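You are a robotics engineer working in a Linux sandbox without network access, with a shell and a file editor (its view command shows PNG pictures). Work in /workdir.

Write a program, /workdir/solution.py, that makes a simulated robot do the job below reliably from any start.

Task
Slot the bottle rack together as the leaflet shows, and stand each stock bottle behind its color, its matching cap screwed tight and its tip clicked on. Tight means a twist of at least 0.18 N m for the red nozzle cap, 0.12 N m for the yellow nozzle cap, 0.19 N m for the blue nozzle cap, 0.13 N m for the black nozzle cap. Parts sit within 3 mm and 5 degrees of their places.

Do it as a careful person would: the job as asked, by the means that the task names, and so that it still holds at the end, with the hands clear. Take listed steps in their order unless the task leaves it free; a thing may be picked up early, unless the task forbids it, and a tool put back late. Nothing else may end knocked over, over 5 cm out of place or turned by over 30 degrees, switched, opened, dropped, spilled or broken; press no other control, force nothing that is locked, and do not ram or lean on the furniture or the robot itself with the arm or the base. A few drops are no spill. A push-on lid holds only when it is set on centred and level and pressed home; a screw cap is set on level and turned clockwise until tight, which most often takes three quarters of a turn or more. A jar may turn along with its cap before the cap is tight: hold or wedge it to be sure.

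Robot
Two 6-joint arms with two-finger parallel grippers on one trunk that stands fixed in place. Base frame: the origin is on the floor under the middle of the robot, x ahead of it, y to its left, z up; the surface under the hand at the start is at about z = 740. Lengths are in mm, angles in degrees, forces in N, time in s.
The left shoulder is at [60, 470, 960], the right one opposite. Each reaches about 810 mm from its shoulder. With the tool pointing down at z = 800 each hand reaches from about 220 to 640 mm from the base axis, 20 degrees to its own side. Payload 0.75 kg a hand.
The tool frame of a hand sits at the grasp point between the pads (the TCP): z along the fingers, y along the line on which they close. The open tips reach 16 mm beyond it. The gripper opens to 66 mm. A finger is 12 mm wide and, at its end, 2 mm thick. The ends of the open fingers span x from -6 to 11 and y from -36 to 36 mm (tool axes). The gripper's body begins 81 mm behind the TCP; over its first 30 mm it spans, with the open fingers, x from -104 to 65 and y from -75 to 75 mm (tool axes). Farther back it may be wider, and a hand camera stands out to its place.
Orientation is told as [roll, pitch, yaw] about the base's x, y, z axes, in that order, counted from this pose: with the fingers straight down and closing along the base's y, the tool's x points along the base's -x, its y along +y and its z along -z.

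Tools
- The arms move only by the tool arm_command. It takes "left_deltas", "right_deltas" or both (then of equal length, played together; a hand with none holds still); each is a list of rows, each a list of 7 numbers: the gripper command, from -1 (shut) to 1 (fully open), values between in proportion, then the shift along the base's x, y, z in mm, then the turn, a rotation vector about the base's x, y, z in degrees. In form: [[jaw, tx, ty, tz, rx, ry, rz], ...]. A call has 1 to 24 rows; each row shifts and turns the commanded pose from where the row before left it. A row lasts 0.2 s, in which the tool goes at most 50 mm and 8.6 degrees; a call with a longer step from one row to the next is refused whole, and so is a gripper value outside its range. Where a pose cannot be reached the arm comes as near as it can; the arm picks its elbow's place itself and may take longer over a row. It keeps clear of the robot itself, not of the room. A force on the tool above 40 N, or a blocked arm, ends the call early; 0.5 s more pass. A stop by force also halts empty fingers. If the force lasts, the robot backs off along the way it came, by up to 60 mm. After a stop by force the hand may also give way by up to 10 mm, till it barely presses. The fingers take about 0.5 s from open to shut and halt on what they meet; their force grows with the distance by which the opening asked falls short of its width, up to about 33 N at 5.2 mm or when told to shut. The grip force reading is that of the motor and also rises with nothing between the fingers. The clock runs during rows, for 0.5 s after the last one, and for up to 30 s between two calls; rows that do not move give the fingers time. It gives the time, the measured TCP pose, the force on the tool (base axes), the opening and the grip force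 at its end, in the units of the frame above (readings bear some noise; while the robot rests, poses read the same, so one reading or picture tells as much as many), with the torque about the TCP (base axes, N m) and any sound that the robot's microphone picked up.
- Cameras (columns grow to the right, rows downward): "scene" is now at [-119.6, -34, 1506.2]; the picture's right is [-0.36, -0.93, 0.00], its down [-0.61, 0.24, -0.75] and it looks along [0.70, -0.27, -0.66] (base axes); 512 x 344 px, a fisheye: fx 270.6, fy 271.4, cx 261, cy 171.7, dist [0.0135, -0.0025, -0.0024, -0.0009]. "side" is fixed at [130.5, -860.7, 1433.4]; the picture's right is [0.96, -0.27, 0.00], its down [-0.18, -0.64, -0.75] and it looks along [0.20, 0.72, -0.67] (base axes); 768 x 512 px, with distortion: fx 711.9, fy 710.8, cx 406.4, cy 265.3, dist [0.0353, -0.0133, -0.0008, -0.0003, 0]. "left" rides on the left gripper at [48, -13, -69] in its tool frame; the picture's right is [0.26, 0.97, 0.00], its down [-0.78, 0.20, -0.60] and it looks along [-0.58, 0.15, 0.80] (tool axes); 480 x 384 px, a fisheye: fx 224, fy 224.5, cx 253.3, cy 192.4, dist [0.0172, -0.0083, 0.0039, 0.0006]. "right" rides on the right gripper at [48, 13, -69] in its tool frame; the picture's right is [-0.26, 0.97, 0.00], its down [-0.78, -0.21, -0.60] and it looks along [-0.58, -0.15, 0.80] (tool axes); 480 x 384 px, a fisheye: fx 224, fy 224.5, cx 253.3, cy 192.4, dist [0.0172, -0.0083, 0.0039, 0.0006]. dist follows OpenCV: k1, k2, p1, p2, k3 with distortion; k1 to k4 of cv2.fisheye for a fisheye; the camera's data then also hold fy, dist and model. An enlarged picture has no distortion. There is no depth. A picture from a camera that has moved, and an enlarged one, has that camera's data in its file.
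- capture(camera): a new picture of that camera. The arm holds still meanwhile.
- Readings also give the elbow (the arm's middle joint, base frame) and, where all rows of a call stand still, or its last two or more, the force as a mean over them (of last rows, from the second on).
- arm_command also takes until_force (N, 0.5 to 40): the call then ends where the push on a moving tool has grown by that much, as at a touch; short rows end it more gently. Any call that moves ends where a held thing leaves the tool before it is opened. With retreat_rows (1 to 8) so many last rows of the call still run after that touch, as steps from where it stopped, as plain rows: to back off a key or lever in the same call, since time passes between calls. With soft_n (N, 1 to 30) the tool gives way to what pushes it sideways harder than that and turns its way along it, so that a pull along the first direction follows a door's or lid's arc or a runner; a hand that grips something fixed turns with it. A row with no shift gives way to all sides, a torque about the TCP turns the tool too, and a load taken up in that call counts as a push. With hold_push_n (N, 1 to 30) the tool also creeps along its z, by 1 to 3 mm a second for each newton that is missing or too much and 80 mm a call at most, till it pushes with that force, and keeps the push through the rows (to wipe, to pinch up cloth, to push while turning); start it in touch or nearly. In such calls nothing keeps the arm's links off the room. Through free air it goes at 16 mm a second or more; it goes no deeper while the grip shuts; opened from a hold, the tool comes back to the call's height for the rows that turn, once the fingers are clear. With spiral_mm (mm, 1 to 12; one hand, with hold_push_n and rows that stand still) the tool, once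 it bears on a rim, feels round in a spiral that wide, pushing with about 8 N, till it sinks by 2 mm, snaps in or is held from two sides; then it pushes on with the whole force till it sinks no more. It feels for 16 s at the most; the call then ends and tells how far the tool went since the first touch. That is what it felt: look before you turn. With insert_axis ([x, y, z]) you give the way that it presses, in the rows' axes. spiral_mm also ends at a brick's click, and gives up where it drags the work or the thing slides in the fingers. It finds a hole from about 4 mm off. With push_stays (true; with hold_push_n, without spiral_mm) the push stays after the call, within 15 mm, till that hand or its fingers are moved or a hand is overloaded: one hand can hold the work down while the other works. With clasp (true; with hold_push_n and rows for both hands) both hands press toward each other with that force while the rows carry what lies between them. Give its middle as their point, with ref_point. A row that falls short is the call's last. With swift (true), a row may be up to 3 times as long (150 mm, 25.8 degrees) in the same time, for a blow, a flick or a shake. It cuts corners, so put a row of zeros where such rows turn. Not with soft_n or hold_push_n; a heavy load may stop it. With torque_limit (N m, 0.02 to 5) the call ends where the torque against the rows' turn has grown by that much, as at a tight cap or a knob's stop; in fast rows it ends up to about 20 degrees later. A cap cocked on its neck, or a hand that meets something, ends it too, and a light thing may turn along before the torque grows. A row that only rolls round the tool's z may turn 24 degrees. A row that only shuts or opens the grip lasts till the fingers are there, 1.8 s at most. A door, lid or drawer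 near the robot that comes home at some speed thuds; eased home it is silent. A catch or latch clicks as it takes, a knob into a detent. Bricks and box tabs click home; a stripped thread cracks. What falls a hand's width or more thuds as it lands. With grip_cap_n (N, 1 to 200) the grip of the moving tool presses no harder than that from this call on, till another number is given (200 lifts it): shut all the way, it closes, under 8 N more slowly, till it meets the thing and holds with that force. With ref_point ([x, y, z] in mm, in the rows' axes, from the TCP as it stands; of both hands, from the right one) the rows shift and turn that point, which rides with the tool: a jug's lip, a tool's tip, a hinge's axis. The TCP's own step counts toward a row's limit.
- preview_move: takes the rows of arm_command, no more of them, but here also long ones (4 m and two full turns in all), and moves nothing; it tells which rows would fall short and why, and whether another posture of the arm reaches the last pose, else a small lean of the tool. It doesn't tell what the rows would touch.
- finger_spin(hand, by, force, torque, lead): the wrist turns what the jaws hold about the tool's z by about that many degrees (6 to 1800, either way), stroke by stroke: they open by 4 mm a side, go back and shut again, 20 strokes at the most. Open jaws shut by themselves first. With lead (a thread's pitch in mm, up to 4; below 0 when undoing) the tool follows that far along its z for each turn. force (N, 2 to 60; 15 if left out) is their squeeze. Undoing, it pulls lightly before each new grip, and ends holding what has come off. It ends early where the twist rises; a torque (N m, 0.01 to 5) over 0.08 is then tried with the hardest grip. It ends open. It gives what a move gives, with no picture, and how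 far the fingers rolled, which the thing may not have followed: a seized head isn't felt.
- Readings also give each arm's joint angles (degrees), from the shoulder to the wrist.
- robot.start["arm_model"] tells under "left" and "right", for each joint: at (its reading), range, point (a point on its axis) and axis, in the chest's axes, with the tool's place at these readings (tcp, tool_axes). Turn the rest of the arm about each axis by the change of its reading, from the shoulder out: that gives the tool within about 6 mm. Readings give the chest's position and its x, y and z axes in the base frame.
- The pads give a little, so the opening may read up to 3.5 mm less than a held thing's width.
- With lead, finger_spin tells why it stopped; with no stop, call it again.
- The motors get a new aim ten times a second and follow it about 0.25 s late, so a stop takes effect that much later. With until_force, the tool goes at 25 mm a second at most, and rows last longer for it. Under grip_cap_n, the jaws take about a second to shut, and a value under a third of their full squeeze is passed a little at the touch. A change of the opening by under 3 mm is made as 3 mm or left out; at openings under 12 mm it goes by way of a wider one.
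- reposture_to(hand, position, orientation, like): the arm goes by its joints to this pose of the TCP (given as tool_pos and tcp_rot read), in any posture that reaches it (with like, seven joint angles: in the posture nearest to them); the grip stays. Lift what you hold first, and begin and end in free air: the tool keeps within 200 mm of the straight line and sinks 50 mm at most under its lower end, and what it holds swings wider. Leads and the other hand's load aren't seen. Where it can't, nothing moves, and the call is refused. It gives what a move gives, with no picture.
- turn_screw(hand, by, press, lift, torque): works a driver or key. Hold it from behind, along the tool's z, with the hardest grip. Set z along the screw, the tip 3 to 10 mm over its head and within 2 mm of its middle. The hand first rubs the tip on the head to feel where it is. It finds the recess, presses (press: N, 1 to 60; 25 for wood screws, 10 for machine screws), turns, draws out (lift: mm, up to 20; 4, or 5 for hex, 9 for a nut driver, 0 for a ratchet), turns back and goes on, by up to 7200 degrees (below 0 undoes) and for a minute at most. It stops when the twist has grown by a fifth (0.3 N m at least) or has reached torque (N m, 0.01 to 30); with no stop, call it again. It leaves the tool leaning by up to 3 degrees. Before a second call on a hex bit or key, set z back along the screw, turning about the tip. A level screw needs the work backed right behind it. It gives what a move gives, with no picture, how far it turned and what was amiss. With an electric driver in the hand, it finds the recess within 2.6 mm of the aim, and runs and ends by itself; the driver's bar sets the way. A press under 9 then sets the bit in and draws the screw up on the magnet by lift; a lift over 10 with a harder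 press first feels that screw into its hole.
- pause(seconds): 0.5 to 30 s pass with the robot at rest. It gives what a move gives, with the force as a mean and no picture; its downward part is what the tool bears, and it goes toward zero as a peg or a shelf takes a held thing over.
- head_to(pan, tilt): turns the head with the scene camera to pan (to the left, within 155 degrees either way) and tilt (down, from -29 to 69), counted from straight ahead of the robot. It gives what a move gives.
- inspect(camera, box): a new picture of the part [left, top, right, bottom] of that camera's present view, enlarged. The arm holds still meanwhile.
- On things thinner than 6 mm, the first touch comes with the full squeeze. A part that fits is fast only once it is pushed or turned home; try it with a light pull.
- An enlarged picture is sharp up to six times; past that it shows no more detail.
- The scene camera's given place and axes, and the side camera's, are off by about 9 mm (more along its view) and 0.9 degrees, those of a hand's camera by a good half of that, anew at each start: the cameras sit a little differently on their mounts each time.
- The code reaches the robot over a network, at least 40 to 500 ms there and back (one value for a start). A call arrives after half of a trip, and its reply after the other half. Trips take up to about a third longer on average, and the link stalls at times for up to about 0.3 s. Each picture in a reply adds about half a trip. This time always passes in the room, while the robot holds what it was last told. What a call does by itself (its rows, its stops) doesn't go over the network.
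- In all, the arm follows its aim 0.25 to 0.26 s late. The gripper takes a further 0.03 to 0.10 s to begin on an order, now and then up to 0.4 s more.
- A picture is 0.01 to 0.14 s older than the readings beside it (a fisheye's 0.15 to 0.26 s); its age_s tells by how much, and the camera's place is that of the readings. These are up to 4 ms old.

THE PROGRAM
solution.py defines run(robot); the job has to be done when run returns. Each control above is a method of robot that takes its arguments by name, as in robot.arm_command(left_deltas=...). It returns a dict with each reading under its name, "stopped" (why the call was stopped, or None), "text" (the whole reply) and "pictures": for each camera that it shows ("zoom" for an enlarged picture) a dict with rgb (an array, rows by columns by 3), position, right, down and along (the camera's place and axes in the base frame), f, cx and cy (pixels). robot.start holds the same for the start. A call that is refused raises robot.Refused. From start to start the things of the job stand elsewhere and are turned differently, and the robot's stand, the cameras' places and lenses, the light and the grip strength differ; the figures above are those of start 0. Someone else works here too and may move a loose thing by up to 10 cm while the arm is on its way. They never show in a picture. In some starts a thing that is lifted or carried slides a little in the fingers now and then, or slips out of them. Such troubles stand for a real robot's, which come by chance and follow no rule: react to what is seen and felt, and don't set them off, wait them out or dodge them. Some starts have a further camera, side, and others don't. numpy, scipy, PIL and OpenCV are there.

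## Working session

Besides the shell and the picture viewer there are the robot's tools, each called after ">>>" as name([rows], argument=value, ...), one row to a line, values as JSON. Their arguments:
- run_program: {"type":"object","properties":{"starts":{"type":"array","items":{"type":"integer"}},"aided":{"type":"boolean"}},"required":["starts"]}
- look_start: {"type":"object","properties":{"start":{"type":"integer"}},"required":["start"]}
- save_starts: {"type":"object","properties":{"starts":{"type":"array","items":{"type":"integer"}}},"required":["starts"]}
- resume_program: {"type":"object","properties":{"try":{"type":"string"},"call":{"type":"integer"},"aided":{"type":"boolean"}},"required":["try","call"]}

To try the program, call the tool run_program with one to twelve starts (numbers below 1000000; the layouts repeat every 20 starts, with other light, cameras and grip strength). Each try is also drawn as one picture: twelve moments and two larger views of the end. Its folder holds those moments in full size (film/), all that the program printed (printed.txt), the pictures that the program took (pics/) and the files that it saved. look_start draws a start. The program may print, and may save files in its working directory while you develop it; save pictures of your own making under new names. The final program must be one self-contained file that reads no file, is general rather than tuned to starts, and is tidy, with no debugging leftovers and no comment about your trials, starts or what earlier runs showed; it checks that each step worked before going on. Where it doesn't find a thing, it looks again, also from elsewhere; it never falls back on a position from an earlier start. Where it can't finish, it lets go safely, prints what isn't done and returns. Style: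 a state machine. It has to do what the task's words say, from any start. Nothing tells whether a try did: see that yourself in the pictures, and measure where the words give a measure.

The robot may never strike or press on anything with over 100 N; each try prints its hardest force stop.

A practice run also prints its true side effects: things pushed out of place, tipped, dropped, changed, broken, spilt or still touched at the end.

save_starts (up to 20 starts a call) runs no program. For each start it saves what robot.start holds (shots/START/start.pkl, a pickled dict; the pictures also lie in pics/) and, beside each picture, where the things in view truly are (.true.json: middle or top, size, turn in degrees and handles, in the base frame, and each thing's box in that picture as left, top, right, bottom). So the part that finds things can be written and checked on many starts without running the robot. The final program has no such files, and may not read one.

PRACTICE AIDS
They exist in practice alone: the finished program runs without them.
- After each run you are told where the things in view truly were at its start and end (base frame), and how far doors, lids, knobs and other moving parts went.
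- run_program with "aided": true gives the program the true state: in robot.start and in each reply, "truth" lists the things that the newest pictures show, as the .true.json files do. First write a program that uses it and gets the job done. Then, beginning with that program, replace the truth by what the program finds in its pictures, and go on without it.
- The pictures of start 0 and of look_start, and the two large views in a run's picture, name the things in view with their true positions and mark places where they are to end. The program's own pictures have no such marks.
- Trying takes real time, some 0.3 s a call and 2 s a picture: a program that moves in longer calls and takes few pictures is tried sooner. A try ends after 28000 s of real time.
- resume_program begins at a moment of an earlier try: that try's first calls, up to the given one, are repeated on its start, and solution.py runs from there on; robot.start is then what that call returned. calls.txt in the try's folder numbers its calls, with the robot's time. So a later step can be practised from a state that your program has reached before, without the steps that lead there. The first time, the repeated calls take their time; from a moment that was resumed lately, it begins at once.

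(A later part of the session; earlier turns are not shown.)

```bash
cd /workdir && cat src/g_plan.py
```

```text
# ---------------------------------------------------------------- planning

PAD = vec(FINGER_MIDDLE, 0, 8)
# How far above its place a thing is first brought.
ENTRY = {"base": 12.0, "divider": 75.0, "rail": 75.0, "bottle": 68.0, "cap": 30.0, "tip": 32.0}
# Where round things are held: height, how far from the fingers' ends, width there, and a cost.
WAISTS = {"bottle": [(74, 11, 46.8, 0), (100, 5.5, 26.0, 5)], "cap": [(7.5, 5, 32.4, 0)], "tip": [(12, 6, 12.5, 0)]}
# The angles that the fingers may make with the axis of a round thing.
LEANS = {"standing": (0, 15, 25, 32, 40), "stays lying": (55, 70, 90, 110, 125),
         "to be stood up": (0, 10, 20, 35, 45, 50, 55, 60, 70, 90)}
AROUND, APART, CRUISE = 18.0, 12.0, 900.0
# A bottle is lifted by its cap and held from the side; the hand on the cap sweeps drums (radius, from what height).
LIFT, SIDE_GRIP, STAND_OFF = 45.0, 52.0, 75.0
ALOFT = [vec(x, y, 892) for x in (310, 350) for y in (20, 70, 120)]
TURNING_HAND = np.array([(34, 0), (55, 40), (69, 80), (80, 89), (116, 98)], float)
LOOSE_CAP, TIGHT_CAP, TIP_SEAT = BOTTLE_HEIGHT - 7.0, BOTTLE_HEIGHT - 12.0, 18.5
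Grip = collections.namedtuple("Grip", "cost T width")
Side = collections.namedtuple("Side", "cost place tool posture")
Plan = collections.namedtuple("Plan", "cost arm grip width spin goal")


def hand_balls(T, opening):
    """The hand's balls at the tool pose T, the more generous the farther from the fingers' ends."""
    beads = hand_beads(round(opening))
    return np.c_[apply(T, beads[:, :3]), beads[:, 3] + 0.05 * (FINGER_END - beads[:, 2])]


def load_balls(T, shape):
    points = apply(T, shape.points[::max(1, len(shape.points) // 150)])
    return np.c_[points, np.zeros(len(points))]


def peg_gap(peg, T, width):
    """How near the fingers come to the peg while they close to that width at the tool pose T."""
    balls = np.vstack([hand_balls(T, width + more) for more in np.linspace(0, AROUND, 5)])
    beside, above = np.linalg.norm(balls[:, :2] - peg[:2], axis=1), balls[:, 2] - peg[2]
    return (box_gap(np.c_[beside - PEG_RADIUS, above - PEG_HEIGHT][None]) - balls[:, 3]).min()


def pinch(point, R, depth):
    """The pose, in the tool's frame, of a thing whose `point` lies between the pads, `depth` from their ends."""
    return inv(pose(point, R) @ pose((-FINGER_MIDDLE, 0, depth - FINGER_END)))


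def round_grips(thing, stays_lying):
    leans = LEANS["standing" if thing.stands else "stays lying" if stays_lying else "to be stood up"]
    waists, found = WAISTS[thing.kind], []
    if thing.kind == "tip" and stays_lying:
        waists = waists + [(6, 6, 12.5, 1)]
        for side, lean, aside in itertools.product((90, -90), (0, -20, 20, -35, 35), (0, 2.5, -2.5)):
            endwise = pinch(thing.shape.middle + (0, aside, 0), tool_rotation(0, 90) @ rot_z(side) @ rot_y(lean), 5)
            found.append(Grip(10 + 0.12 * abs(lean) + abs(aside), endwise, TIP_HEIGHT))
    for (height, depth, width, cost), lean in itertools.product(waists, sorted({*leans, *(-lean for lean in leans)})):
        across = pinch((0, 0, height), tool_rotation(0, lean), depth)
        found.append(Grip(cost + 0.12 * abs(lean) + 2 * (lean < 0), across, width))
    return found


def grips(thing, stays_lying):
    """The ways to hold a thing; there are more if it is only to be laid elsewhere."""
    if thing.round:
        return round_grips(thing, stays_lying)
    places = {"base": [(x, HALF_SPAN, RACK_TOP - 8, 0.06 * abs(x)) for x in (-85.5, -28.5, 28.5, 85.5)],
              "divider": [(11, 0, DIVIDER_HEIGHT - 5, 0)],
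              "rail": [(x, 0, RAIL_HEIGHT - 8, 0) for x in (-26, 26)]}[thing.kind]
    return [Grip(cost + 0.4 * abs(lean), pinch(point, tool_rotation(yaw, lean), 12), 6.0)
            for *point, cost in places for yaw in (0, 180) for lean in (0, -12, 12, -24, 24)]


def spins(thing, T):
    """The turns about its own axis after which a thing at T can be taken with level jaws."""
    if not thing.round:
        return [np.eye(4)]
    if T[2, 2] > 0.99:
        return [pose(R=rot_z(angle)) for angle in range(0, 360, 15)]
    return [pose(R=rot_z(heading(T[2, :2]) + angle)) for angle in (0, 180)]


def askew(thing):
    """Small turns that the closing jaws can make good on a thing that lies."""
    return [nudged(np.eye(4), np.r_[0, 0, 0, way * step], thing.shape.middle)
            for step in np.diag((25, 12, 15)) for way in (1, -1)]


def laid_out(x, y, yaw, local):
    """For arrays of places and headings, where the local points come to lie on the table."""
    flat = (x + 1j * y)[..., None] + np.exp(1j * np.radians(yaw))[..., None] * (np.array(local) @ (1, 1j))
    return np.stack([flat.real, flat.imag, np.full(flat.shape, TABLE_TOP)], -1)


class Planner:
    """Chooses grasps, places and paths that the arms can manage without touching anything."""

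    def __init__(self, scene, left, right):
        self.scene, self.left, self.right, self.arms = scene, left, right, (left, right)

    def awkwardness(self, arm, T, rise, opening, without=(), slack=0.0):
        """A cost for coming down by `rise` to the tool pose T; `slack` eats into the safety margins."""
        q = arm.solve(T)
        cost = arm.strain(q, slack)
        if cost < math.inf:
            cost = max(cost, arm.strain(arm.solve(shifted(T, UP * rise), q), slack) / 2)
        if cost < math.inf:
            floor, gap = self.scene.clearance(hand_balls(T, opening), without)
            cost = cost + 1.5 * max(0, 6 - gap) if min(floor, gap) > 0.3 - slack / 2 else math.inf
        return cost

    def off_the_floor(self, T, grip, opening):
        """The grip on a thing at T, moved up until the fingers' ends are clear of what it rests on."""
        tool = T @ inv(grip)
        ends = apply(tool, [(x, side * opening / 2, FINGER_END) for x in (-1, 9) for side in (1, -1)])
        return inv(shifted(tool, UP * max(0, self.scene.table.floor(T[:3, 3]) + 2 - ends[:, 2].min()))) @ T

    def grasp(self, thing, goals, by=()):
        """The cheapest way for an arm to take the thing and bring it to one of the goals, or None.
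        `by` are poses that the thing has to pass through."""
        best, stays_lying = None, not thing.stands and goals[0][2, 2] < 0.5
        turns = [(0, np.eye(4))] + [(15, T) for T in askew(thing) if stays_lying]
        ways = [(grip.cost + cost, grip.T, grip.width, T) for grip in grips(thing, stays_lying) for cost, T in turns]
        for (cost, nominal, width, slant), arm in itertools.product(sorted(ways, key=lambda way: way[0]), self.arms):
            if best is not None and cost > best.cost:
                break
            takes = []
            for spin in spins(thing, thing.T) @ slant:
                grip = self.off_the_floor(thing.T @ spin, nominal, width + AROUND)
                tool = thing.T @ spin @ inv(grip)
                room = math.inf if thing.peg is None else peg_gap(thing.peg, tool, width)
                shunned = thing.shunned is not None and abs(tool[:3, 1] @ thing.shunned) > 0.8
                barred = shunned or (room < 3 and not stays_lying)
                taking = math.inf if barred else self.awkwardness(arm, tool, 45, width + AROUND) + max(0, 6 - room) ** 2
                takes.append((taking, grip, spin, tool))
            taking, grip, spin, tool = min(takes, key=lambda item: item[0])
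            if taking < math.inf and arm.route([T @ inv(grip) for T in by], near=arm.solve(tool)) is not None:
                placing, goal = self.placing(arm, thing, grip, width, goals)
                if cost + taking + placing < (best.cost if best else math.inf):
                    best = Plan(cost + taking + placing, arm, grip, width, spin, goal)
        return best

    def placing(self, arm, thing, grip, width, goals, slack=0.0):
        """The cost and pose of the handiest goal for a thing held with that grip."""
        choices = [goal @ spin for goal in goals for spin in spins(thing, goal)]
        rise, opening = ENTRY[thing.kind], width + APART
        costs = [self.awkwardness(arm, T @ inv(grip), rise, opening, [thing], slack) for T in choices]
        return min(zip(costs, choices), key=lambda item: item[0], default=(math.inf, None))

    def free_places(self, thing, rest):
        """Poses in which the thing could rest that way on bare table near the middle, with room for a hand."""
        table = self.scene.table
        yaws = [0] if thing.round and rest[2, 2] > 0.9 else np.arange(0, 360, 45)
        x, y, yaw = np.meshgrid(np.arange(270.0, 620, 15), np.arange(-420.0, 540, 15), yaws)
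        footprint = laid_out(x, y, yaw, load_balls(rest, thing.shape)[::6, :2])
        fits = (table.room(footprint).min(-1) > 6) & (table.before_leaflet(footprint).min(-1) > 70)
        rack = [other for other in self.scene.known if other.lineage[0] is self.scene.base]
        places = []
        for k in sorted(np.flatnonzero(fits), key=lambda k: math.dist((x.flat[k], y.flat[k]), TABLE_MIDDLE[:2])):
            T = pose((x.flat[k], y.flat[k], TABLE_TOP), rot_z(yaw.flat[k])) @ rest
            if all(np.linalg.norm(deviation(T, U)) > 44 for U in places):
                balls = load_balls(T, thing.shape)[::3]
                beside_rack = all(other.shape.gap(apply(inv(other.T), balls[:, :3])).min() > 70 for other in rack)
                if beside_rack and self.scene.clearance(balls, [thing])[1] > 35:
                    places.append(T)
            if len(places) == 10:
                break
        return places

    def stopovers(self, thing, rest, goal):
        """The free places from which the thing, resting that way, can be taken to the goal: the best, and all."""
        own, shunned, thing.shunned, found = thing.own, thing.shunned, None, []
        for thing.own in self.free_places(thing, rest):
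            plan = self.grasp(thing, [goal])
            found += [(plan.cost, thing.own)] if plan else []
        thing.own, thing.shunned = own, shunned
        return [T for cost, T in found if cost < min(cost for cost, _ in found) + 8], [T for _, T in found]

    def side_grip(self, bottle, place, bearing):
        """The handiest way for the right hand to hold the bottle, lifted to that place, from the side and under
        the left hand; or None. The tool's pose is told from the bottle's foot."""
        arm, options = self.right, []
        lifted = [thing for thing in self.scene.known if bottle in thing.lineage]
        for lean, aside in itertools.product((79, 83, 87), range(-16, 17, 4)):
            tool = pose(place) @ inv(pinch((0, 0, SIDE_GRIP), tool_rotation(bearing + aside, lean), 6))
            waiting = tool @ pose((0, 0, -STAND_OFF))
            balls = np.vstack([hand_balls(tool, 55), hand_balls(waiting, 55)])
            beside, above = np.linalg.norm(balls[:, :2] - place[:2], axis=1), balls[:, 2] - place[2] - TIGHT_CAP
            outside = np.dstack([beside - TURNING_HAND[:, :1], TURNING_HAND[:, 1:] - above])
            apart = (box_gap(outside) - balls[:, 3]).min()
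            gap = min(apart, *self.scene.clearance(balls, lifted))
            for bend in (1, -1) if gap > -1 else ():
                like = bend * np.eye(6)[4]
                strain = max(arm.strain(arm.solve(U, like)) for U in (tool, waiting))
                cost = strain + 8 * (bend * arm.q[4] < 0) + 0.3 * abs(aside) + 2 * max(0, 12 - gap)
                if cost < math.inf:
                    options.append(Side(cost, place, shifted(tool, -place), arm.solve(waiting, like)))
        return min(options, key=lambda side: side.cost, default=None)

    def side_grip_aloft(self, bottle):
        """The same in free air over the table's middle, for a cell that the right hand can't get behind."""
        sides = [self.side_grip(bottle, place, heading(place - self.right.chain.shoulder)) for place in ALOFT]
        return min(filter(None, sides), key=lambda side: side.cost, default=None)

    def gap_at(self, arm, q):
        T = arm.tool(q)
        balls = hand_balls(T, max(arm.read("opening"), (arm.jaw + 1) * FULL_OPENING / 2))
        if arm.held:
            balls = np.vstack([balls, load_balls(T @ arm.grip, arm.held.shape)])
        theirs = hand_balls((self.left if arm is self.right else self.right).tool(), FULL_OPENING)
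        apart = np.linalg.norm(balls[:, None, :3] - theirs[:, :3], axis=2) - balls[:, 3:] - theirs[:, 3]
        return min(apart.min(), *self.scene.clearance(balls))

    def raised(self, arm, q, height):
        """Joint angles with the tool lifted to that height, drawn toward the shoulder if need be."""
        T = arm.tool(q)
        if T[2, 3] > height - 5:
            return q
        inward = unit((arm.chain.shoulder - T[:3, 3]) * (1, 1, 0))
        for pull in range(0, 200, 15):
            higher = arm.solve(shifted(T, UP * (height - T[2, 3]) + pull * inward), q)
            if arm.strain(higher) < math.inf:
                return higher
        return q - (0, math.degrees((height - T[2, 3]) / 500), 0, 0, 0, 0)

    def travel(self, arm, T, like=None):
        """Takes the tool to T by the joints, as high over the things as it has to."""
        start, end = arm.q, arm.solve(T, like)
        if end is None:
            raise Trouble(f"the {arm.name} arm can't reach {T[:3, 3].round()}")
        needed = min(22.0, self.gap_at(arm, start) - 1.5, self.gap_at(arm, end) - 1.5)
        low = min(arm.tool()[2, 3], T[2, 3])
        if not arm.held and np.linalg.norm((arm.tool() - T)[:2, 3]) > 120:
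            low = max(low, CRUISE)
        ways = []
        for height in low + np.arange(0, 330, 30):
            corners = [start, self.raised(arm, start, height), self.raised(arm, end, height), end]
            ways.append((min(self.least_gap(arm, a, b) for a, b in zip(corners, corners[1:])), corners))
            if ways[-1][0] > needed:
                break
        gap, corners = max(ways, key=lambda way: way[0])
        if gap < min(needed, 3):
            raise Trouble(f"the {arm.name} arm finds no free way to {T[:3, 3].round()}")
        stops = [q for before, q in zip(corners, corners[1:]) if np.abs(q - before).max() > 0.01]
        arm.follow([q for q in stops for _ in range(2)] or [end])
        if np.abs(arm.q - end).max() > 15:
            note("  astray", arm.q.round(), end.round())  # dev
            arm.repost(T, end)

    def least_gap(self, arm, first, last):
        length = np.abs((last - first) * (10, 10, 8, 4, 4, 2.5)).max()
        between = [first + (last - first) * way / length for way in np.arange(20, length, 20)]
        return min((self.gap_at(arm, q) for q in between), default=math.inf)

    def vantage(self, arm, point, distance, spin=0.0, lean=0.0, toward=0.0):
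        """A free tool pose from which the hand's camera looks down on the point, or None."""
        bearing = heading(point - arm.chain.shoulder)
        for further, reach in itertools.product((0, 40), (0, 15, -15, 30)):
            R = rot_z(bearing) @ rot_y(-reach) @ rot_z(toward) @ rot_y(-lean) @ rot_z(spin - toward) @ DOWN
            T = pose(point - 30 * R[:, 0] - (distance + further) * R[:, 2], R)
            if arm.strain(arm.solve(T)) < 20 and min(self.scene.clearance(hand_balls(T, FULL_OPENING))) > 25:
                return T
        return None

    def rack_costs(self, x, y, yaw):
        """How badly the rack would stand at these places: the left arm has to reach straight down on all of it
        from the rail's side, the right one has to reach its cells from above and behind, and it needs bare table."""
        def beyond(reach, points, arm):
            return np.maximum(0, np.linalg.norm((points - arm.chain.shoulder)[..., :2], axis=-1) - reach)

        table, left, right = self.scene.table, self.left, self.right
        cells, wrists, waiting = (laid_out(x, y, yaw, [(at, behind) for at in CELLS.values()])
                                  for behind in (0, 197, 197 + STAND_OFF))
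        stations = laid_out(x, y, yaw, [(at, 0) for at in STATIONS])
        room = table.room(laid_out(x, y, yaw, list(itertools.product(np.linspace(-132, 132, 7), (-48, 0, 48))))).min(-1)
        ahead = np.minimum(table.before_leaflet(stations).min(-1), table.before_leaflet(wrists).min(-1))
        outward = np.degrees(np.arctan2(y - left.chain.shoulder[1], x - left.chain.shoulder[0]))
        from_above = 0.3 * beyond(600, cells, right).max(-1) + 1.5 * np.minimum(beyond(700, cells, right), 30).max(-1)
        from_behind = 3.0 * beyond(535, wrists, right) + 1.5 * np.maximum(0, PLATFORM_FRONT + 10 - waiting[..., 0])
        from_left = beyond(550, stations, left).max(-1) + 6.0 * beyond(550, cells, left).max(-1)
        before_platform = stations[..., 0].min(-1) - PLATFORM_FRONT
        cramped = (2.0 * np.maximum(0, 14 - room) + np.maximum(0, 95 - ahead) + 2.0 * np.maximum(0, 72 - before_platform)
                   + 1000 * ((room < 1) | (before_platform < 55)))
        turned = 0.4 * np.abs(wrap(yaw + 90 - outward))
        return from_above + np.minimum(from_behind, 30).sum(-1) + from_left + turned + cramped

    def rack_places(self):
        """Poses for the rack's base with their costs, best first."""
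        x, y, yaw = np.meshgrid(np.arange(260.0, 640, 10), np.arange(-120.0, 320, 10), np.arange(0.0, 360, 7.5))
        costs = self.rack_costs(x, y, yaw)
        places = []
        for k in np.argsort(costs, axis=None)[:3000]:
            T = pose((x.flat[k], y.flat[k], TABLE_TOP), rot_z(yaw.flat[k]))
            if all(np.linalg.norm(deviation(T, U) * (1, 1, 1, 2, 2, 2)) > 28 for _, U in places):
                places.append((costs.flat[k], T))
            if len(places) == 16:
                break
        return places

    def sweep(self, start, end):
        """Poses by which the base, lifted a little, gets from start to end clear of the other things; or None."""
        base = self.scene.base
        turning = wrap(heading(end[:3, 0]) - heading(start[:3, 0]))
        first, way = start[:3, 3] + UP * ENTRY["base"], end[:3, 3] - start[:3, 3]
        riders = [thing for thing in self.scene.known if base in thing.lineage]
        for detour in [np.zeros(3)] + [r * rot_z(bearing)[:, 0] for r in (30, 60) for bearing in range(0, 360, 45)]:
            poses = [pose(first + s * way + 4 * s * (1 - s) * detour, rot_z(turning * s) @ start[:3, :3])
                     for s in np.linspace(0, 1, 13)]
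            gaps = [self.scene.clearance(load_balls(T, BASE), riders)[1] for T in poses]
            if min(gaps) > min(15, gaps[0] - 2, gaps[-1] - 2):
                return poses
        return None
```

```bash
cd /workdir && sed -n 1,300p src/h_skills.py
```

```text
# ---------------------------------------------------------------- handling

PRESS, SWAY = 3.5, 2.2
GENTLY, FIRMLY = 4, 200
TIGHT = {"red": 0.18, "yellow": 0.12, "blue": 0.19, "black": 0.13}


class Fitting:
    """Guides the thing in an arm's hand relative to its seat on a host. Offsets are along the seat's
    axes; it tilts about the point `pivot` along the seat's x."""

    def __init__(self, scene, arm, host, seat, pivot=0.0):
        self.scene, self.arm, self.host, self.seat, self.pivot = scene, arm, host, seat, pivot

    @property
    def frame(self):
        return self.host.T @ self.seat @ pose((self.pivot, 0, 0))

    def tool(self, height, along=0.0, across=0.0, roll=0.0, pitch=0.0, yaw=0.0):
        offset = pose((along, across, height), rot_z(yaw) @ rot_y(pitch) @ rot_x(roll))
        return self.frame @ offset @ pose((-self.pivot, 0, 0)) @ inv(self.arm.grip)

    @property
    def offset(self):
        return deviation(inv(self.frame) @ self.arm.load @ pose((self.pivot, 0, 0)), np.eye(4))

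    @property
    def height(self):
        return self.offset[2]

    def go(self, height, pace=5.0, touching=False, **offsets):
        self.arm.move(self.tool(height, **offsets), pace=pace, touching=touching)
        note("  go", round(height, 1), *(f"{k[:2]}{v:.1f}" for k, v in offsets.items()), self.offset.round(1), self.arm.read("force"))  # dev

    def wriggle(self, height, **offsets):
        """Goes down to that height, rocking across the seat so that a plate does not jam in its slots."""
        levels = np.arange(self.height - 3, height + 1, -3.0)
        rocking = [self.tool(level, across=SWAY * (-1) ** k, **offsets) for k, level in enumerate(levels)]
        self.arm.move(*rocking, self.tool(height, **offsets), pace=3, touching=True)
        note("  wriggle", round(height, 1), *(f"{k[:2]}{v:.1f}" for k, v in offsets.items()), self.offset.round(1), self.arm.read("force"))  # dev

    def sway(self, high, low, **offsets):
        """Sinks slowly while going to and fro along the seat, so that a corner finds its gap before it binds."""
        levels = np.linspace(high, low + 1, 6)
        turns = [self.tool(level, along=4 * (-1) ** k, **offsets) for k, level in enumerate(levels)]
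        self.arm.move(self.tool(high, along=-4, **offsets), *turns, self.tool(low, **offsets), pace=3, touching=True)
        note("  sway", round(high, 1), round(low, 1), self.offset.round(1), self.arm.read("force"))  # dev

    def work_down(self, goal, ways):
        """Goes down step by step, on to the next of the offsets whenever the thing binds. Tells if it got there."""
        for offsets in ways:
            before = math.inf
            while goal < self.height < before - 1.5:
                before = self.height
                self.go(max(before - 6, -PRESS), 2.5, True, along=self.offset[0] / 2, **offsets)
        return self.height <= goal

    def look(self):
        self.scene.confirm(self.arm, self.host)

    def hover(self, height, within=0.5, **offsets):
        """Lines the thing up at that height, by sight."""
        for _ in range(3):
            self.go(height + 2, **offsets)
            aim = self.tool(height, **offsets)
            self.look()
            if np.linalg.norm(deviation(self.tool(height, **offsets), aim)) < 3:
                break
        self.arm.settle(self.tool(height, **offsets), within, apply(self.arm.grip, (self.pivot, 0, 0)))
        note("  hover", self.offset.round(1))  # dev

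    def feel(self, level, steps):
        """Bears lightly on an edge at that level and goes through the offsets until the thing drops past it.
        Where it only dips, it is straightened and rocked further down."""
        self.go(level - PRESS, 2.5, True, **steps[0])
        borne, past = self.height, level - 4.2
        for offsets in steps:
            if self.height >= past:
                self.go(min(self.height, level + 1) - PRESS, 1.0, True, **offsets)
            if past <= self.height < borne - 1.8:
                self.wriggle(self.height - 7.5, along=self.offset[0])
                borne = self.height
        return self.height < past


class Hands:
    """What the arms can do with the parts."""

    def __init__(self, link, scene):
        self.link, self.scene = link, scene
        self.left, self.right = self.arms = Arm(link, "left"), Arm(link, "right")
        self.planner = Planner(scene, *self.arms)

    @staticmethod
    def parking(arm):
        side = math.copysign(1, arm.chain.shoulder[1])
        return pose(arm.chain.shoulder + (140, 290 * side, 140), tool_rotation(40 * side))

    def park(self, arm):
        if np.linalg.norm(arm.tool()[:3, 3] - self.parking(arm)[:3, 3]) > 40:
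            self.planner.travel(arm, self.parking(arm))

    def travel(self, arm, T):
        self.park(self.right if arm is self.left else self.left)
        self.planner.travel(arm, T)

    def nearest(self, point):
        """The arms with an empty hand, the handier for that point first."""
        free = [arm for arm in self.arms if not arm.held]
        return sorted(free, key=lambda arm: math.dist(point, arm.chain.shoulder)
                      + 0.3 * math.dist(point, arm.tool()[:3, 3]))

    def point_camera(self, arm, T):
        arm.jaw = 1.0
        self.travel(arm, T)
        return arm

    def look_down_on(self, point, distance, spins):
        """Yields an arm each time that its camera has been brought over the point."""
        for spin in spins:
            for arm in self.nearest(point):
                T = self.planner.vantage(arm, point, distance, spin)
                if T is not None:
                    yield self.point_camera(arm, T)
                    break

    def look_aslant(self, thing, distance):
        """Yields an arm each time that its camera has been brought before a face of the thing, the front first."""
        middle, back = thing.middle, thing.T[:3, 1]
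        for side in (1, -1):
            for arm, spin, lean in itertools.product(self.nearest(middle), (0, 180, 60, -60), (40, 30)):
                toward = heading(side * back) - heading(middle - arm.chain.shoulder)
                T = self.planner.vantage(arm, middle, distance, toward + spin, lean, toward)
                if T is not None:
                    yield self.point_camera(arm, T)
                    break

    def examine(self, thing):
        """Takes a close look, to tell how a thing stands or lies."""
        middle, distance, reach = thing.middle, 55 + 0.7 * thing.shape.radius, 22 + 0.2 * thing.shape.radius
        aslant = self.look_aslant(thing, distance) if thing.stands and thing.kind not in ("cap", "tip") else ()
        for arm in itertools.chain(aslant, self.look_down_on(middle, distance, (0, 70, -70))):
            view = arm.picture()
            thing.forget()
            if self.scene.spot(view, arm.camera(view), [thing], [middle], reach, 0.45, [arm.fingers()]):
                body = self.scene.look(arm, thing)[thing]
                if body.seen >= 8 and body.agreement > (0.7 if thing.kind == "tip" else 0.5):
                    if thing.kind == "tip" and not thing.stands and self.scene.table.floor(thing.middle) == MAT_TOP:
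                        thing.peg = peg_beside(view, arm.camera(view), Body(thing.shape, thing.T), MAT_TOP)
                        note("  peg", thing.peg is not None and apply(inv(thing.T), thing.peg).round(1))  # dev
                    return
        thing.decoys.append(middle)
        raise Lost(thing)

    def review(self, thing, arm=None):
        """Measures a thing that sits on another, from more sides if need be. Returns whether it was seen."""
        from_above = self.look_down_on(thing.middle, 75 + 0.5 * thing.shape.radius, (0, 80, -80))
        arms = itertools.chain([arm] if arm else [], from_above)
        return any(convincing(self.scene.look(arm, thing)[thing]) for arm in arms)

    def measure_height(self, plate):
        """Measures a plate by its face, which tells its height better than a look from above."""
        for arm in self.look_aslant(plate, 90):
            if convincing(self.scene.look(arm, plate)[plate]):
                return

    def take(self, thing, plan):
        """Takes hold of the thing and lifts it free. Returns False if it lies too far off for the plan."""
        arm, planned = plan.arm, thing.T

        def tool(height):
            return shifted(thing.T @ plan.spin @ inv(plan.grip), UP * height)

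        arm.jaw = jaw_for(plan.width + AROUND)
        self.travel(arm, tool(65 if thing.kind == "bottle" else 45))
        for height, shift, pace in ((16, 4, 12), (0, 1.5, 7)):
            self.scene.confirm(arm, thing, shift)
            if np.linalg.norm(deviation(thing.T, planned)) > 12:
                arm.move(shifted(arm.tool(), UP * (30 - height)), pace=12)
                return False
            thing.shunned = None if height else tool(0)[:3, 1]
            arm.move(tool(height), pace=pace)
        arm.settle(tool(0), 0.6, PAD)
        self.shut(arm, thing, plan.width)
        between = inv(arm.tool()) @ thing.T @ plan.spin
        arm.held, arm.source = thing, thing.T
        thing.forget()
        arm.grip = arm.first_grip = shifted(plan.grip, (apply(between @ inv(plan.grip), PAD) - PAD) * (1, 0, 1))
        arm.move(shifted(arm.tool(), UP * (12 if thing.kind == "base" else 18)), pace=4)
        if thing.kind != "base":
            arm.move(shifted(arm.tool(), UP * 30), pace=15)
        return True

    def shut(self, arm, thing, width):
        """Closes on the thing; on one that lies gently at first, as it would shoot away if it were pinched amiss."""
        arm.width = width
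        if not thing.stands:
            arm.set_opening(0, grip_cap_n=GENTLY)
            self.link.call("pause", seconds=2.0)
            note("  gently", arm.read("opening"), arm.read("grip_force"))  # dev
        if thing.stands or arm.grips:
            arm.set_opening(0, grip_cap_n=FIRMLY)
        note("  shut", thing.name, arm.read("opening"), arm.read("grip_force"))  # dev
        if not arm.grips:
            raise Trouble(f"the fingers did not close on the {thing.name}")

    def let_go(self, arm, rise, topping=None):
        """Opens and rises. A cap or tip may cling to one finger and take its bottle along; the hand then
        goes down again and opens wide, so that the cell strips it off."""
        arm.set_opening(arm.width + APART)
        arm.held, low = None, arm.tool()
        arm.move(shifted(low, UP * 20), pace=7)
        for sway in (0, 5, 9) if topping else ():
            if convincing(self.scene.look(arm, topping)[topping]):
                break
            note("  clings", topping.name)  # dev
            arm.move(low, pace=4, touching=True)
            arm.set_opening(FULL_OPENING)
            arm.move(low @ pose((0, sway, 0)), low @ pose((0, -sway, 0)), low, shifted(low, UP * 20), pace=5)
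        if rise > 20:
            arm.move(shifted(arm.tool(), UP * (rise - 20)), pace=20)

    def withdraw(self, arm):
        """Backs a hand off from whatever it is at, with its load if it has one."""
        if not arm.held:
            arm.set_opening(max(arm.read("opening") + 10, 24))
        T = arm.tool()
        if T[2, 2] > -0.4 and not arm.held:
            arm.move(T @ pose((0, 0, -STAND_OFF)), pace=10)
        else:
            arm.move(arm.tool(self.planner.raised(arm, arm.q, min(T[2, 3] + 70, 960))), pace=12)

    def set_down(self, arm, T, short=0.0):
        """Lowers the thing in the hand to the pose T on the table, or that far short of it, and leaves it there."""
        thing = arm.held
        arm.move(shifted(T, UP * (short + 6)) @ inv(arm.grip), pace=10)
        arm.move(shifted(T, UP * (short - 2)) @ inv(arm.grip), pace=2.5, touching=True)
        thing.rest(levelled(arm.load, T))
        arm.relax()
        self.let_go(arm, 55)
        self.scene.confirm(arm, thing, shift=4)

    def carry_base(self, arm, way):
        arm.move(*[T @ inv(arm.grip) for T in way[1:]], pace=20)
        self.set_down(arm, shifted(way[-1], -UP * ENTRY["base"]))

    def put_aside(self, arm, places=()):
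        """Puts the thing in the hand down on one of the places, or else on any free one, or else where it came from.
        Where the fingers' ends would meet the table first, it is let go a little short of it."""
        thing = arm.held
        self.scene.look(arm)
        free = (self.planner.free_places(thing, rest) for rest in thing.rests())
        for choice in itertools.chain([places], free, [[arm.source]]):
            for short in (0, 2, 4, 7):
                goals = [shifted(T, UP * short) for T in choice]
                cost, goal = self.planner.placing(arm, thing, arm.grip, arm.width, goals)
                if cost < math.inf:
                    self.travel(arm, shifted(goal, UP * 30) @ inv(arm.grip))
                    return self.set_down(arm, shifted(goal, -UP * short), short)
        raise Trouble(f"there is no place to put the {thing.name} down")

    def approach(self, arm, host, seat, height, pivot=0.0, **offsets):
        """Brings the thing in the hand over its seat, turned as suits the arm."""
        thing = arm.held
        cost, goal = self.planner.placing(arm, thing, arm.grip, arm.width, [host.T @ seat])
        if cost == math.inf:
            cost, goal = self.planner.placing(arm, thing, arm.grip, arm.width, [host.T @ seat], slack=4.0)
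        if cost == math.inf:
            raise Awkward(f"the {thing.name} can't be brought to its place as it is held")
        fit = Fitting(self.scene, arm, host, inv(host.T) @ goal, pivot)
        self.travel(arm, fit.tool(height, **offsets))
        fit.look()
        return fit

    def leave_on(self, fit, seat, rise):
        thing = fit.arm.held
        thing.mount(fit.host, seat)
        fit.arm.relax()
        self.let_go(fit.arm, rise, thing if fit.host.round else None)

    def slot_divider(self, arm, seat):
        """Halves a divider into the wall. Its short end goes into the wall's slot; tilted, so that
        one corner of its notch hangs low, it then sways down until the notch catches the wall."""
        top, notch, tilted = 53.0, 27.3, dict(along=-6, pitch=-9)
        rocks = [dict(pitch=pitch) for pitch in (-2, 2, -5, 5)]
        twists = [dict(pitch=angle, yaw=angle) for angle in (0, 2, -2, 0)]
        fit = self.approach(arm, self.scene.base, seat, top + 28, HALF_SPAN, along=-6)
        self.enter_slots(fit, top, -6)
        for _ in range(2):
            fit.go(notch + 9, **tilted)
            fit.look()
            fit.go(notch + 3, **tilted)
            fit.go(notch - 2.5, 2.5, True, **tilted)
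            level = fit.height
            if level < notch + 4:
                fit.sway(level + 2, level - 4, pitch=-9)
                if fit.height < level - 1.5 and fit.work_down(level - 9, rocks):
                    return self.press_home(fit, seat, twists)
```

```bash
cd /workdir && sed -n 300,560p src/h_skills.py
```

```text
                    return self.press_home(fit, seat, twists)
            fit.go(notch + 6, along=fit.offset[0], pitch=-3)
        raise Awkward("the divider's notch does not catch the wall")

    def press_home(self, fit, seat, ways):
        fit.go(fit.height - 1, 4)
        fit.look()
        fit.work_down(1.5, ways)
        self.leave_on(fit, seat, 55)

    def slot_rail(self, arm, seat):
        """Halves the rail into the dividers: its low end is slid along till the first notch catches.
        The camera can't tell whether the rail has slid lengthwise in the fingers, so later tries suppose so."""
        top, notch, way = 50.0, 22.0, -math.copysign(1, inv(arm.grip)[0, 3])
        fit = self.approach(arm, self.scene.base, seat, top + 28, along=-3 * way)
        self.enter_slots(fit, top, -3 * way)
        fit.pivot = -way * STATIONS[-1]
        for further in (0, 0, 5, -10, 5, 10, -20):
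            arm.suppose_slid(further)
            tilted = dict(along=-2.5 * way, pitch=-5.0 * way)
            fit.wriggle(notch + 9, **tilted)
            fit.look()
            fit.wriggle(notch + 3, **tilted)
            if self.catch_dividers(fit, notch, way, **tilted):
                return self.press_home(fit, seat, [dict(across=y) for y in (0, 2, -2, 0)])
        arm.suppose_slid(10)
        raise Trouble("the rail's notches do not catch the dividers")

    @staticmethod
    def enter_slots(fit, top, along):
        arm = fit.arm
        side = min((1, -1), key=lambda s: arm.strain(arm.solve(fit.tool(top, roll=6 * s))))
        for _ in range(4):
            fit.hover(top + 7, 1.0, along=along, across=1.5 * side, roll=6 * side)
            if fit.feel(top, [dict(along=along, across=side * y, roll=6 * side) for y in np.arange(1.5, -10, -1.5)]):
                return fit.go(fit.height - 1, 4, along=along)
        raise Trouble(f"the {arm.held.name} does not enter its slot")

    @staticmethod
    def catch_dividers(fit, notch, way, along, pitch):
        """The rail gives in the fingers, so its low end is swept at a set height; then it is levelled and shaken in."""
        fit.go(notch - PRESS, 2.5, True, along=along, pitch=pitch)
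        for x in (2, 5, 8):
            fit.go(notch - PRESS, 1.0, True, along=way * x, pitch=pitch)
        fit.go(notch - 9, 2.5, True, along=way * 3, pitch=0.6 * pitch)
        fit.go(notch - 9, 2.5, True, along=way * 3, pitch=0.2 * pitch)
        fit.pivot, low_end = 0.0, fit.pivot
        if fit.feel(notch - 2, [dict(along=way * x) for x in (2, 0, -3, -6, 0, 3, 6)]):
            return True
        fit.pivot = low_end
        return False

    def lower_into(self, arm, host, seat, mouth, within):
        """Lowers a round thing into or onto its host, whose mouth is that far above the seat. A bottle that is out of
        place after a first try has caught in the thing and come up with it, so going down again seats both."""
        fit = self.approach(arm, host, seat, mouth + 25)
        for attempt, bearing in enumerate((None, None, 0, 180, 60, 240, 120, 300)):
            nudge = {} if bearing is None else dict(zip(("along", "across"), 2 * rot_z(bearing)[:2, 0]))
            try:
                fit.hover(mouth + 5, within, **nudge)
            except Lost as lost:
                if attempt and lost.thing.round:
                    note("  came along", lost.thing.name)  # dev
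                    return fit
                raise
            fit.go(mouth - 7, 2.5, True, **nudge)
            if fit.height < mouth - 2.5:
                return fit
        raise Trouble(f"the {arm.held.name} does not go into its place")

    def stand_in(self, arm, seat):
        fit = self.lower_into(arm, self.scene.base, seat, RACK_TOP - FLOOR_TOP, 0.7)
        fit.go(8, 8)
        fit.go(-2.5, 4, True)
        self.leave_on(fit, seat, 62)

    def set_on(self, arm, bottle, seat):
        fit = self.lower_into(arm, bottle, seat, BOTTLE_HEIGHT - LOOSE_CAP, 0.5)
        fit.go(-2.5, 5, True)
        self.leave_on(fit, seat, 45)

    def click_on(self, arm, cap, seat):
        self.link.sounds.clear()
        fit = self.lower_into(arm, cap, seat, CAP_HEIGHT - TIP_SEAT, 0.4)
        fit.go(2, 2.5)
        for force in (4, 8, 12, 16, 21, 26, 32):
            if not self.link.heard("snap", "click") and fit.height > -3.5:
                arm.send([arm.bearing(arm.solve(fit.tool(min(fit.height, 3) - 2), arm.q), force)] * 3)
                note("  press", force, fit.offset.round(1), arm.read("force"))  # dev
        if not self.link.heard("snap", "click"):
            raise Awkward(f"the {arm.held.name} does not click on")
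        self.leave_on(fit, seat, 40)


class Capping:
    """The left hand's work from straight above on a cap that sits on a bottle in the rack."""

    def __init__(self, hands, cap):
        self.hands, self.scene, self.arm = hands, hands.scene, hands.left
        self.cap, self.bottle = cap, cap.host

    def over(self, height, at=None):
        """The tool's pose that far over its grip on the cap, which may be thought at another place."""
        at = self.cap.T[:3, 3] if at is None else at
        return pose(at + UP * (FINGER_END + 1 + height), tool_rotation(heading(at - self.arm.chain.shoulder) + 130))

    def arrive(self):
        self.arm.jaw = jaw_for(32.4 + APART)
        self.hands.planner.travel(self.arm, self.over(48))
        self.scene.confirm(self.arm, self.cap, shift=4)

    def grip_cap(self):
        self.arm.jaw = jaw_for(32.4 + APART)
        self.arm.move(self.over(18), pace=12)
        self.scene.confirm(self.arm, self.cap, shift=1.5)
        self.arm.move(self.over(0), pace=6)
        self.arm.settle(self.over(0), 0.6, PAD * (0, 0, 1))
        self.hands.shut(self.arm, self.cap, 32.4)

    @property
    def astray(self):
        """The way from the cell's middle to the bottle, which from the rail's side looks a little too far."""
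        return (self.bottle.T[:3, 3] - apply(self.scene.base.T, (CELLS[self.bottle.colour], 0.4, 0))) * (1, 1, 0)

    def stand_at(self, home):
        """Lowers the bottle, feeling for its cell, until the tool is at `home`, and lets go."""
        arm = self.arm
        T = pose(home, arm.tool()[:3, :3])
        for nudge in [np.zeros(3)] + [4 * rot_z(bearing)[:, 0] for bearing in (0, 180, 90, 270)]:
            before = math.inf
            while 9 < (height := arm.tool()[2, 3] - home[2]) < before - 4:
                if before == math.inf and nudge.any():
                    arm.move(shifted(T, nudge + UP * (height + 3)), pace=4, touching=True)
                before = height
                arm.move(shifted(T, nudge + UP * max(height - 11, 5)), pace=5, touching=True)
        arm.settle(shifted(T, UP * 2), 0.5, PAD)
        self.bottle.put(shifted(self.bottle.T, -self.astray))
        self.hands.let_go(arm, 45, self.cap)

    def centre(self, overshoot):
        """Lifts the bottle a little and stands it in the middle of its cell, allowing for the hand's usual miss."""
        self.grip_cap()
        home = self.arm.tool()[:3, 3] - self.astray - overshoot
        self.arm.move(shifted(self.arm.tool(), UP * 6), pace=3)
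        self.stand_at(home)


class Screwing(Capping):
    """The left hand runs a cap down, then lifts its bottle by it, so that the right hand can hold the
    bottle from the side while the cap is turned tight."""

    def __init__(self, hands, cap):
        super().__init__(hands, cap)
        self.holder, self.clockwise = hands.right, self.arm.chain.side * np.eye(6)[5]
        from_behind = heading(self.scene.base.T[:3, 1]) + 180
        self.side = hands.planner.side_grip(self.bottle, self.bottle.T[:3, 3] + UP * LIFT, from_behind)
        self.in_cell = self.side is not None
        self.side = self.side or hands.planner.side_grip_aloft(self.bottle)
        if self.side is None:
            raise Trouble(f"the {self.bottle.name} can't be held from the side")
        note("side", self.in_cell, self.side.place.round(), round(self.side.cost), self.side.posture.round())  # dev

    def beside(self, back, lift=0.0):
        return shifted(self.side.tool, self.bottle.T[:3, 3] + UP * lift) @ pose((0, 0, -back))

    @property
    def twist(self):
        return abs(self.arm.read("ft_torque")[2])

    def take_places(self):
        self.holder.jaw = jaw_for(55)
        if not self.in_cell:
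            self.hands.park(self.holder)
        else:
            if np.abs(self.holder.q - self.side.posture).max() > 45:
                self.hands.park(self.arm)
            self.hands.planner.travel(self.holder, self.beside(STAND_OFF, LIFT), self.side.posture)
        self.arrive()

    def run_down(self):
        """Turns stroke by stroke until the cap sinks no more. Returns the twist that the wrist's friction shows."""
        arm = self.arm
        for _ in range(6):
            self.grip_cap()
            q, heights, twists = arm.q, [], []
            for angle in (5, 70, 140, 210, 280):
                arm.send([arm.bearing(q + angle * self.clockwise, 20)] * 2)
                heights.append(arm.tool()[2, 3])
                twists.append(self.twist)
            note("  stroke", self.cap.seat[:3, 3].round(1), (np.array(heights) - heights[0]).round(1), twists, arm.read("opening"))  # dev
            self.cap.seat = shifted(self.cap.seat, UP * (heights[-1] - heights[0]))
            arm.relax()
            self.hands.let_go(arm, 20, self.cap)
            arm.follow([arm.q + (q - arm.q) * self.clockwise ** 2] * 2)
            if heights[2] - heights[-1] < 0.7 and self.cap.seat[2, 3] < TIGHT_CAP + 2.5:
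                return float(np.median(twists[1:]))
        raise Trouble(f"the {self.cap.name} does not run down its thread")

    def tighten_in_cell(self, friction):
        arm, bottle = self.arm, self.bottle
        self.grip_cap()
        seat, low = bottle.seat, arm.tool()
        home = low[:3, 3] - self.astray
        try:
            arm.move(shifted(low, UP * LIFT), pace=7)
            bottle.fast = False
            bottle.put(shifted(bottle.T, (arm.tool() - low)[:3, 3]))
            self.tighten(friction)
        finally:
            bottle.seat, bottle.fast = seat, True
            self.stand_at(home)

    def tighten_aloft(self, friction):
        """Leaves the bottle hanging in the left hand."""
        arm, bottle, planner = self.arm, self.bottle, self.hands.planner
        goal = self.over(0, self.side.place + self.cap.seat[:3, 3])
        self.grip_cap()
        arm.held, arm.source = bottle, bottle.T
        arm.grip = arm.first_grip = inv(arm.tool()) @ bottle.T
        bottle.forget()
        arm.move(shifted(arm.tool(), UP * ENTRY["bottle"]), pace=7)
        planner.travel(arm, goal)
        bottle.rest(arm.load)
        try:
            planner.travel(self.holder, self.beside(STAND_OFF), self.side.posture)
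            self.tighten(friction)
        finally:
            bottle.forget()

    def tighten(self, friction):
        waiting = self.beside(STAND_OFF)
        try:
            self.hold()
            self.turn_tight(friction)
        finally:
            self.arm.relax()
            self.holder.set_opening(55)
            self.holder.move(waiting, pace=10)

    def hold(self):
        for back, shift in ((35, 4), (0, 1.5)):
            self.scene.confirm(self.holder, self.bottle, shift)
            self.holder.move(self.beside(back), pace=8)
        self.holder.settle(self.beside(0), 0.8, PAD)
        self.hands.shut(self.holder, self.bottle, 46.8)

    def turn_tight(self, friction):
        arm, tight = self.arm, TIGHT[self.cap.colour]
        q, angle, twists, ample = arm.q, 0.0, [0.0], friction + 1.5 * tight + 0.05
        while angle < 200 and arm.grips:
            angle += 2.5 if twists[-1] > friction + 0.06 or angle < 5 else 5.0
            arm.send([arm.lead(q) + angle * self.clockwise] * 2)
            twists.append(self.twist)
            note("  turn", angle, round((arm.q - q) @ self.clockwise, 1), twists[-1], round(ample, 2), self.holder.read("ft_torque")[2], arm.read("opening"))  # dev
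            if twists[-1] > ample + 0.12 or np.mean(twists[-2:]) > ample or min(twists[-8:]) > friction + 1.2 * tight:
                return
        raise Trouble(f"the {self.cap.name} does not get tight")
```

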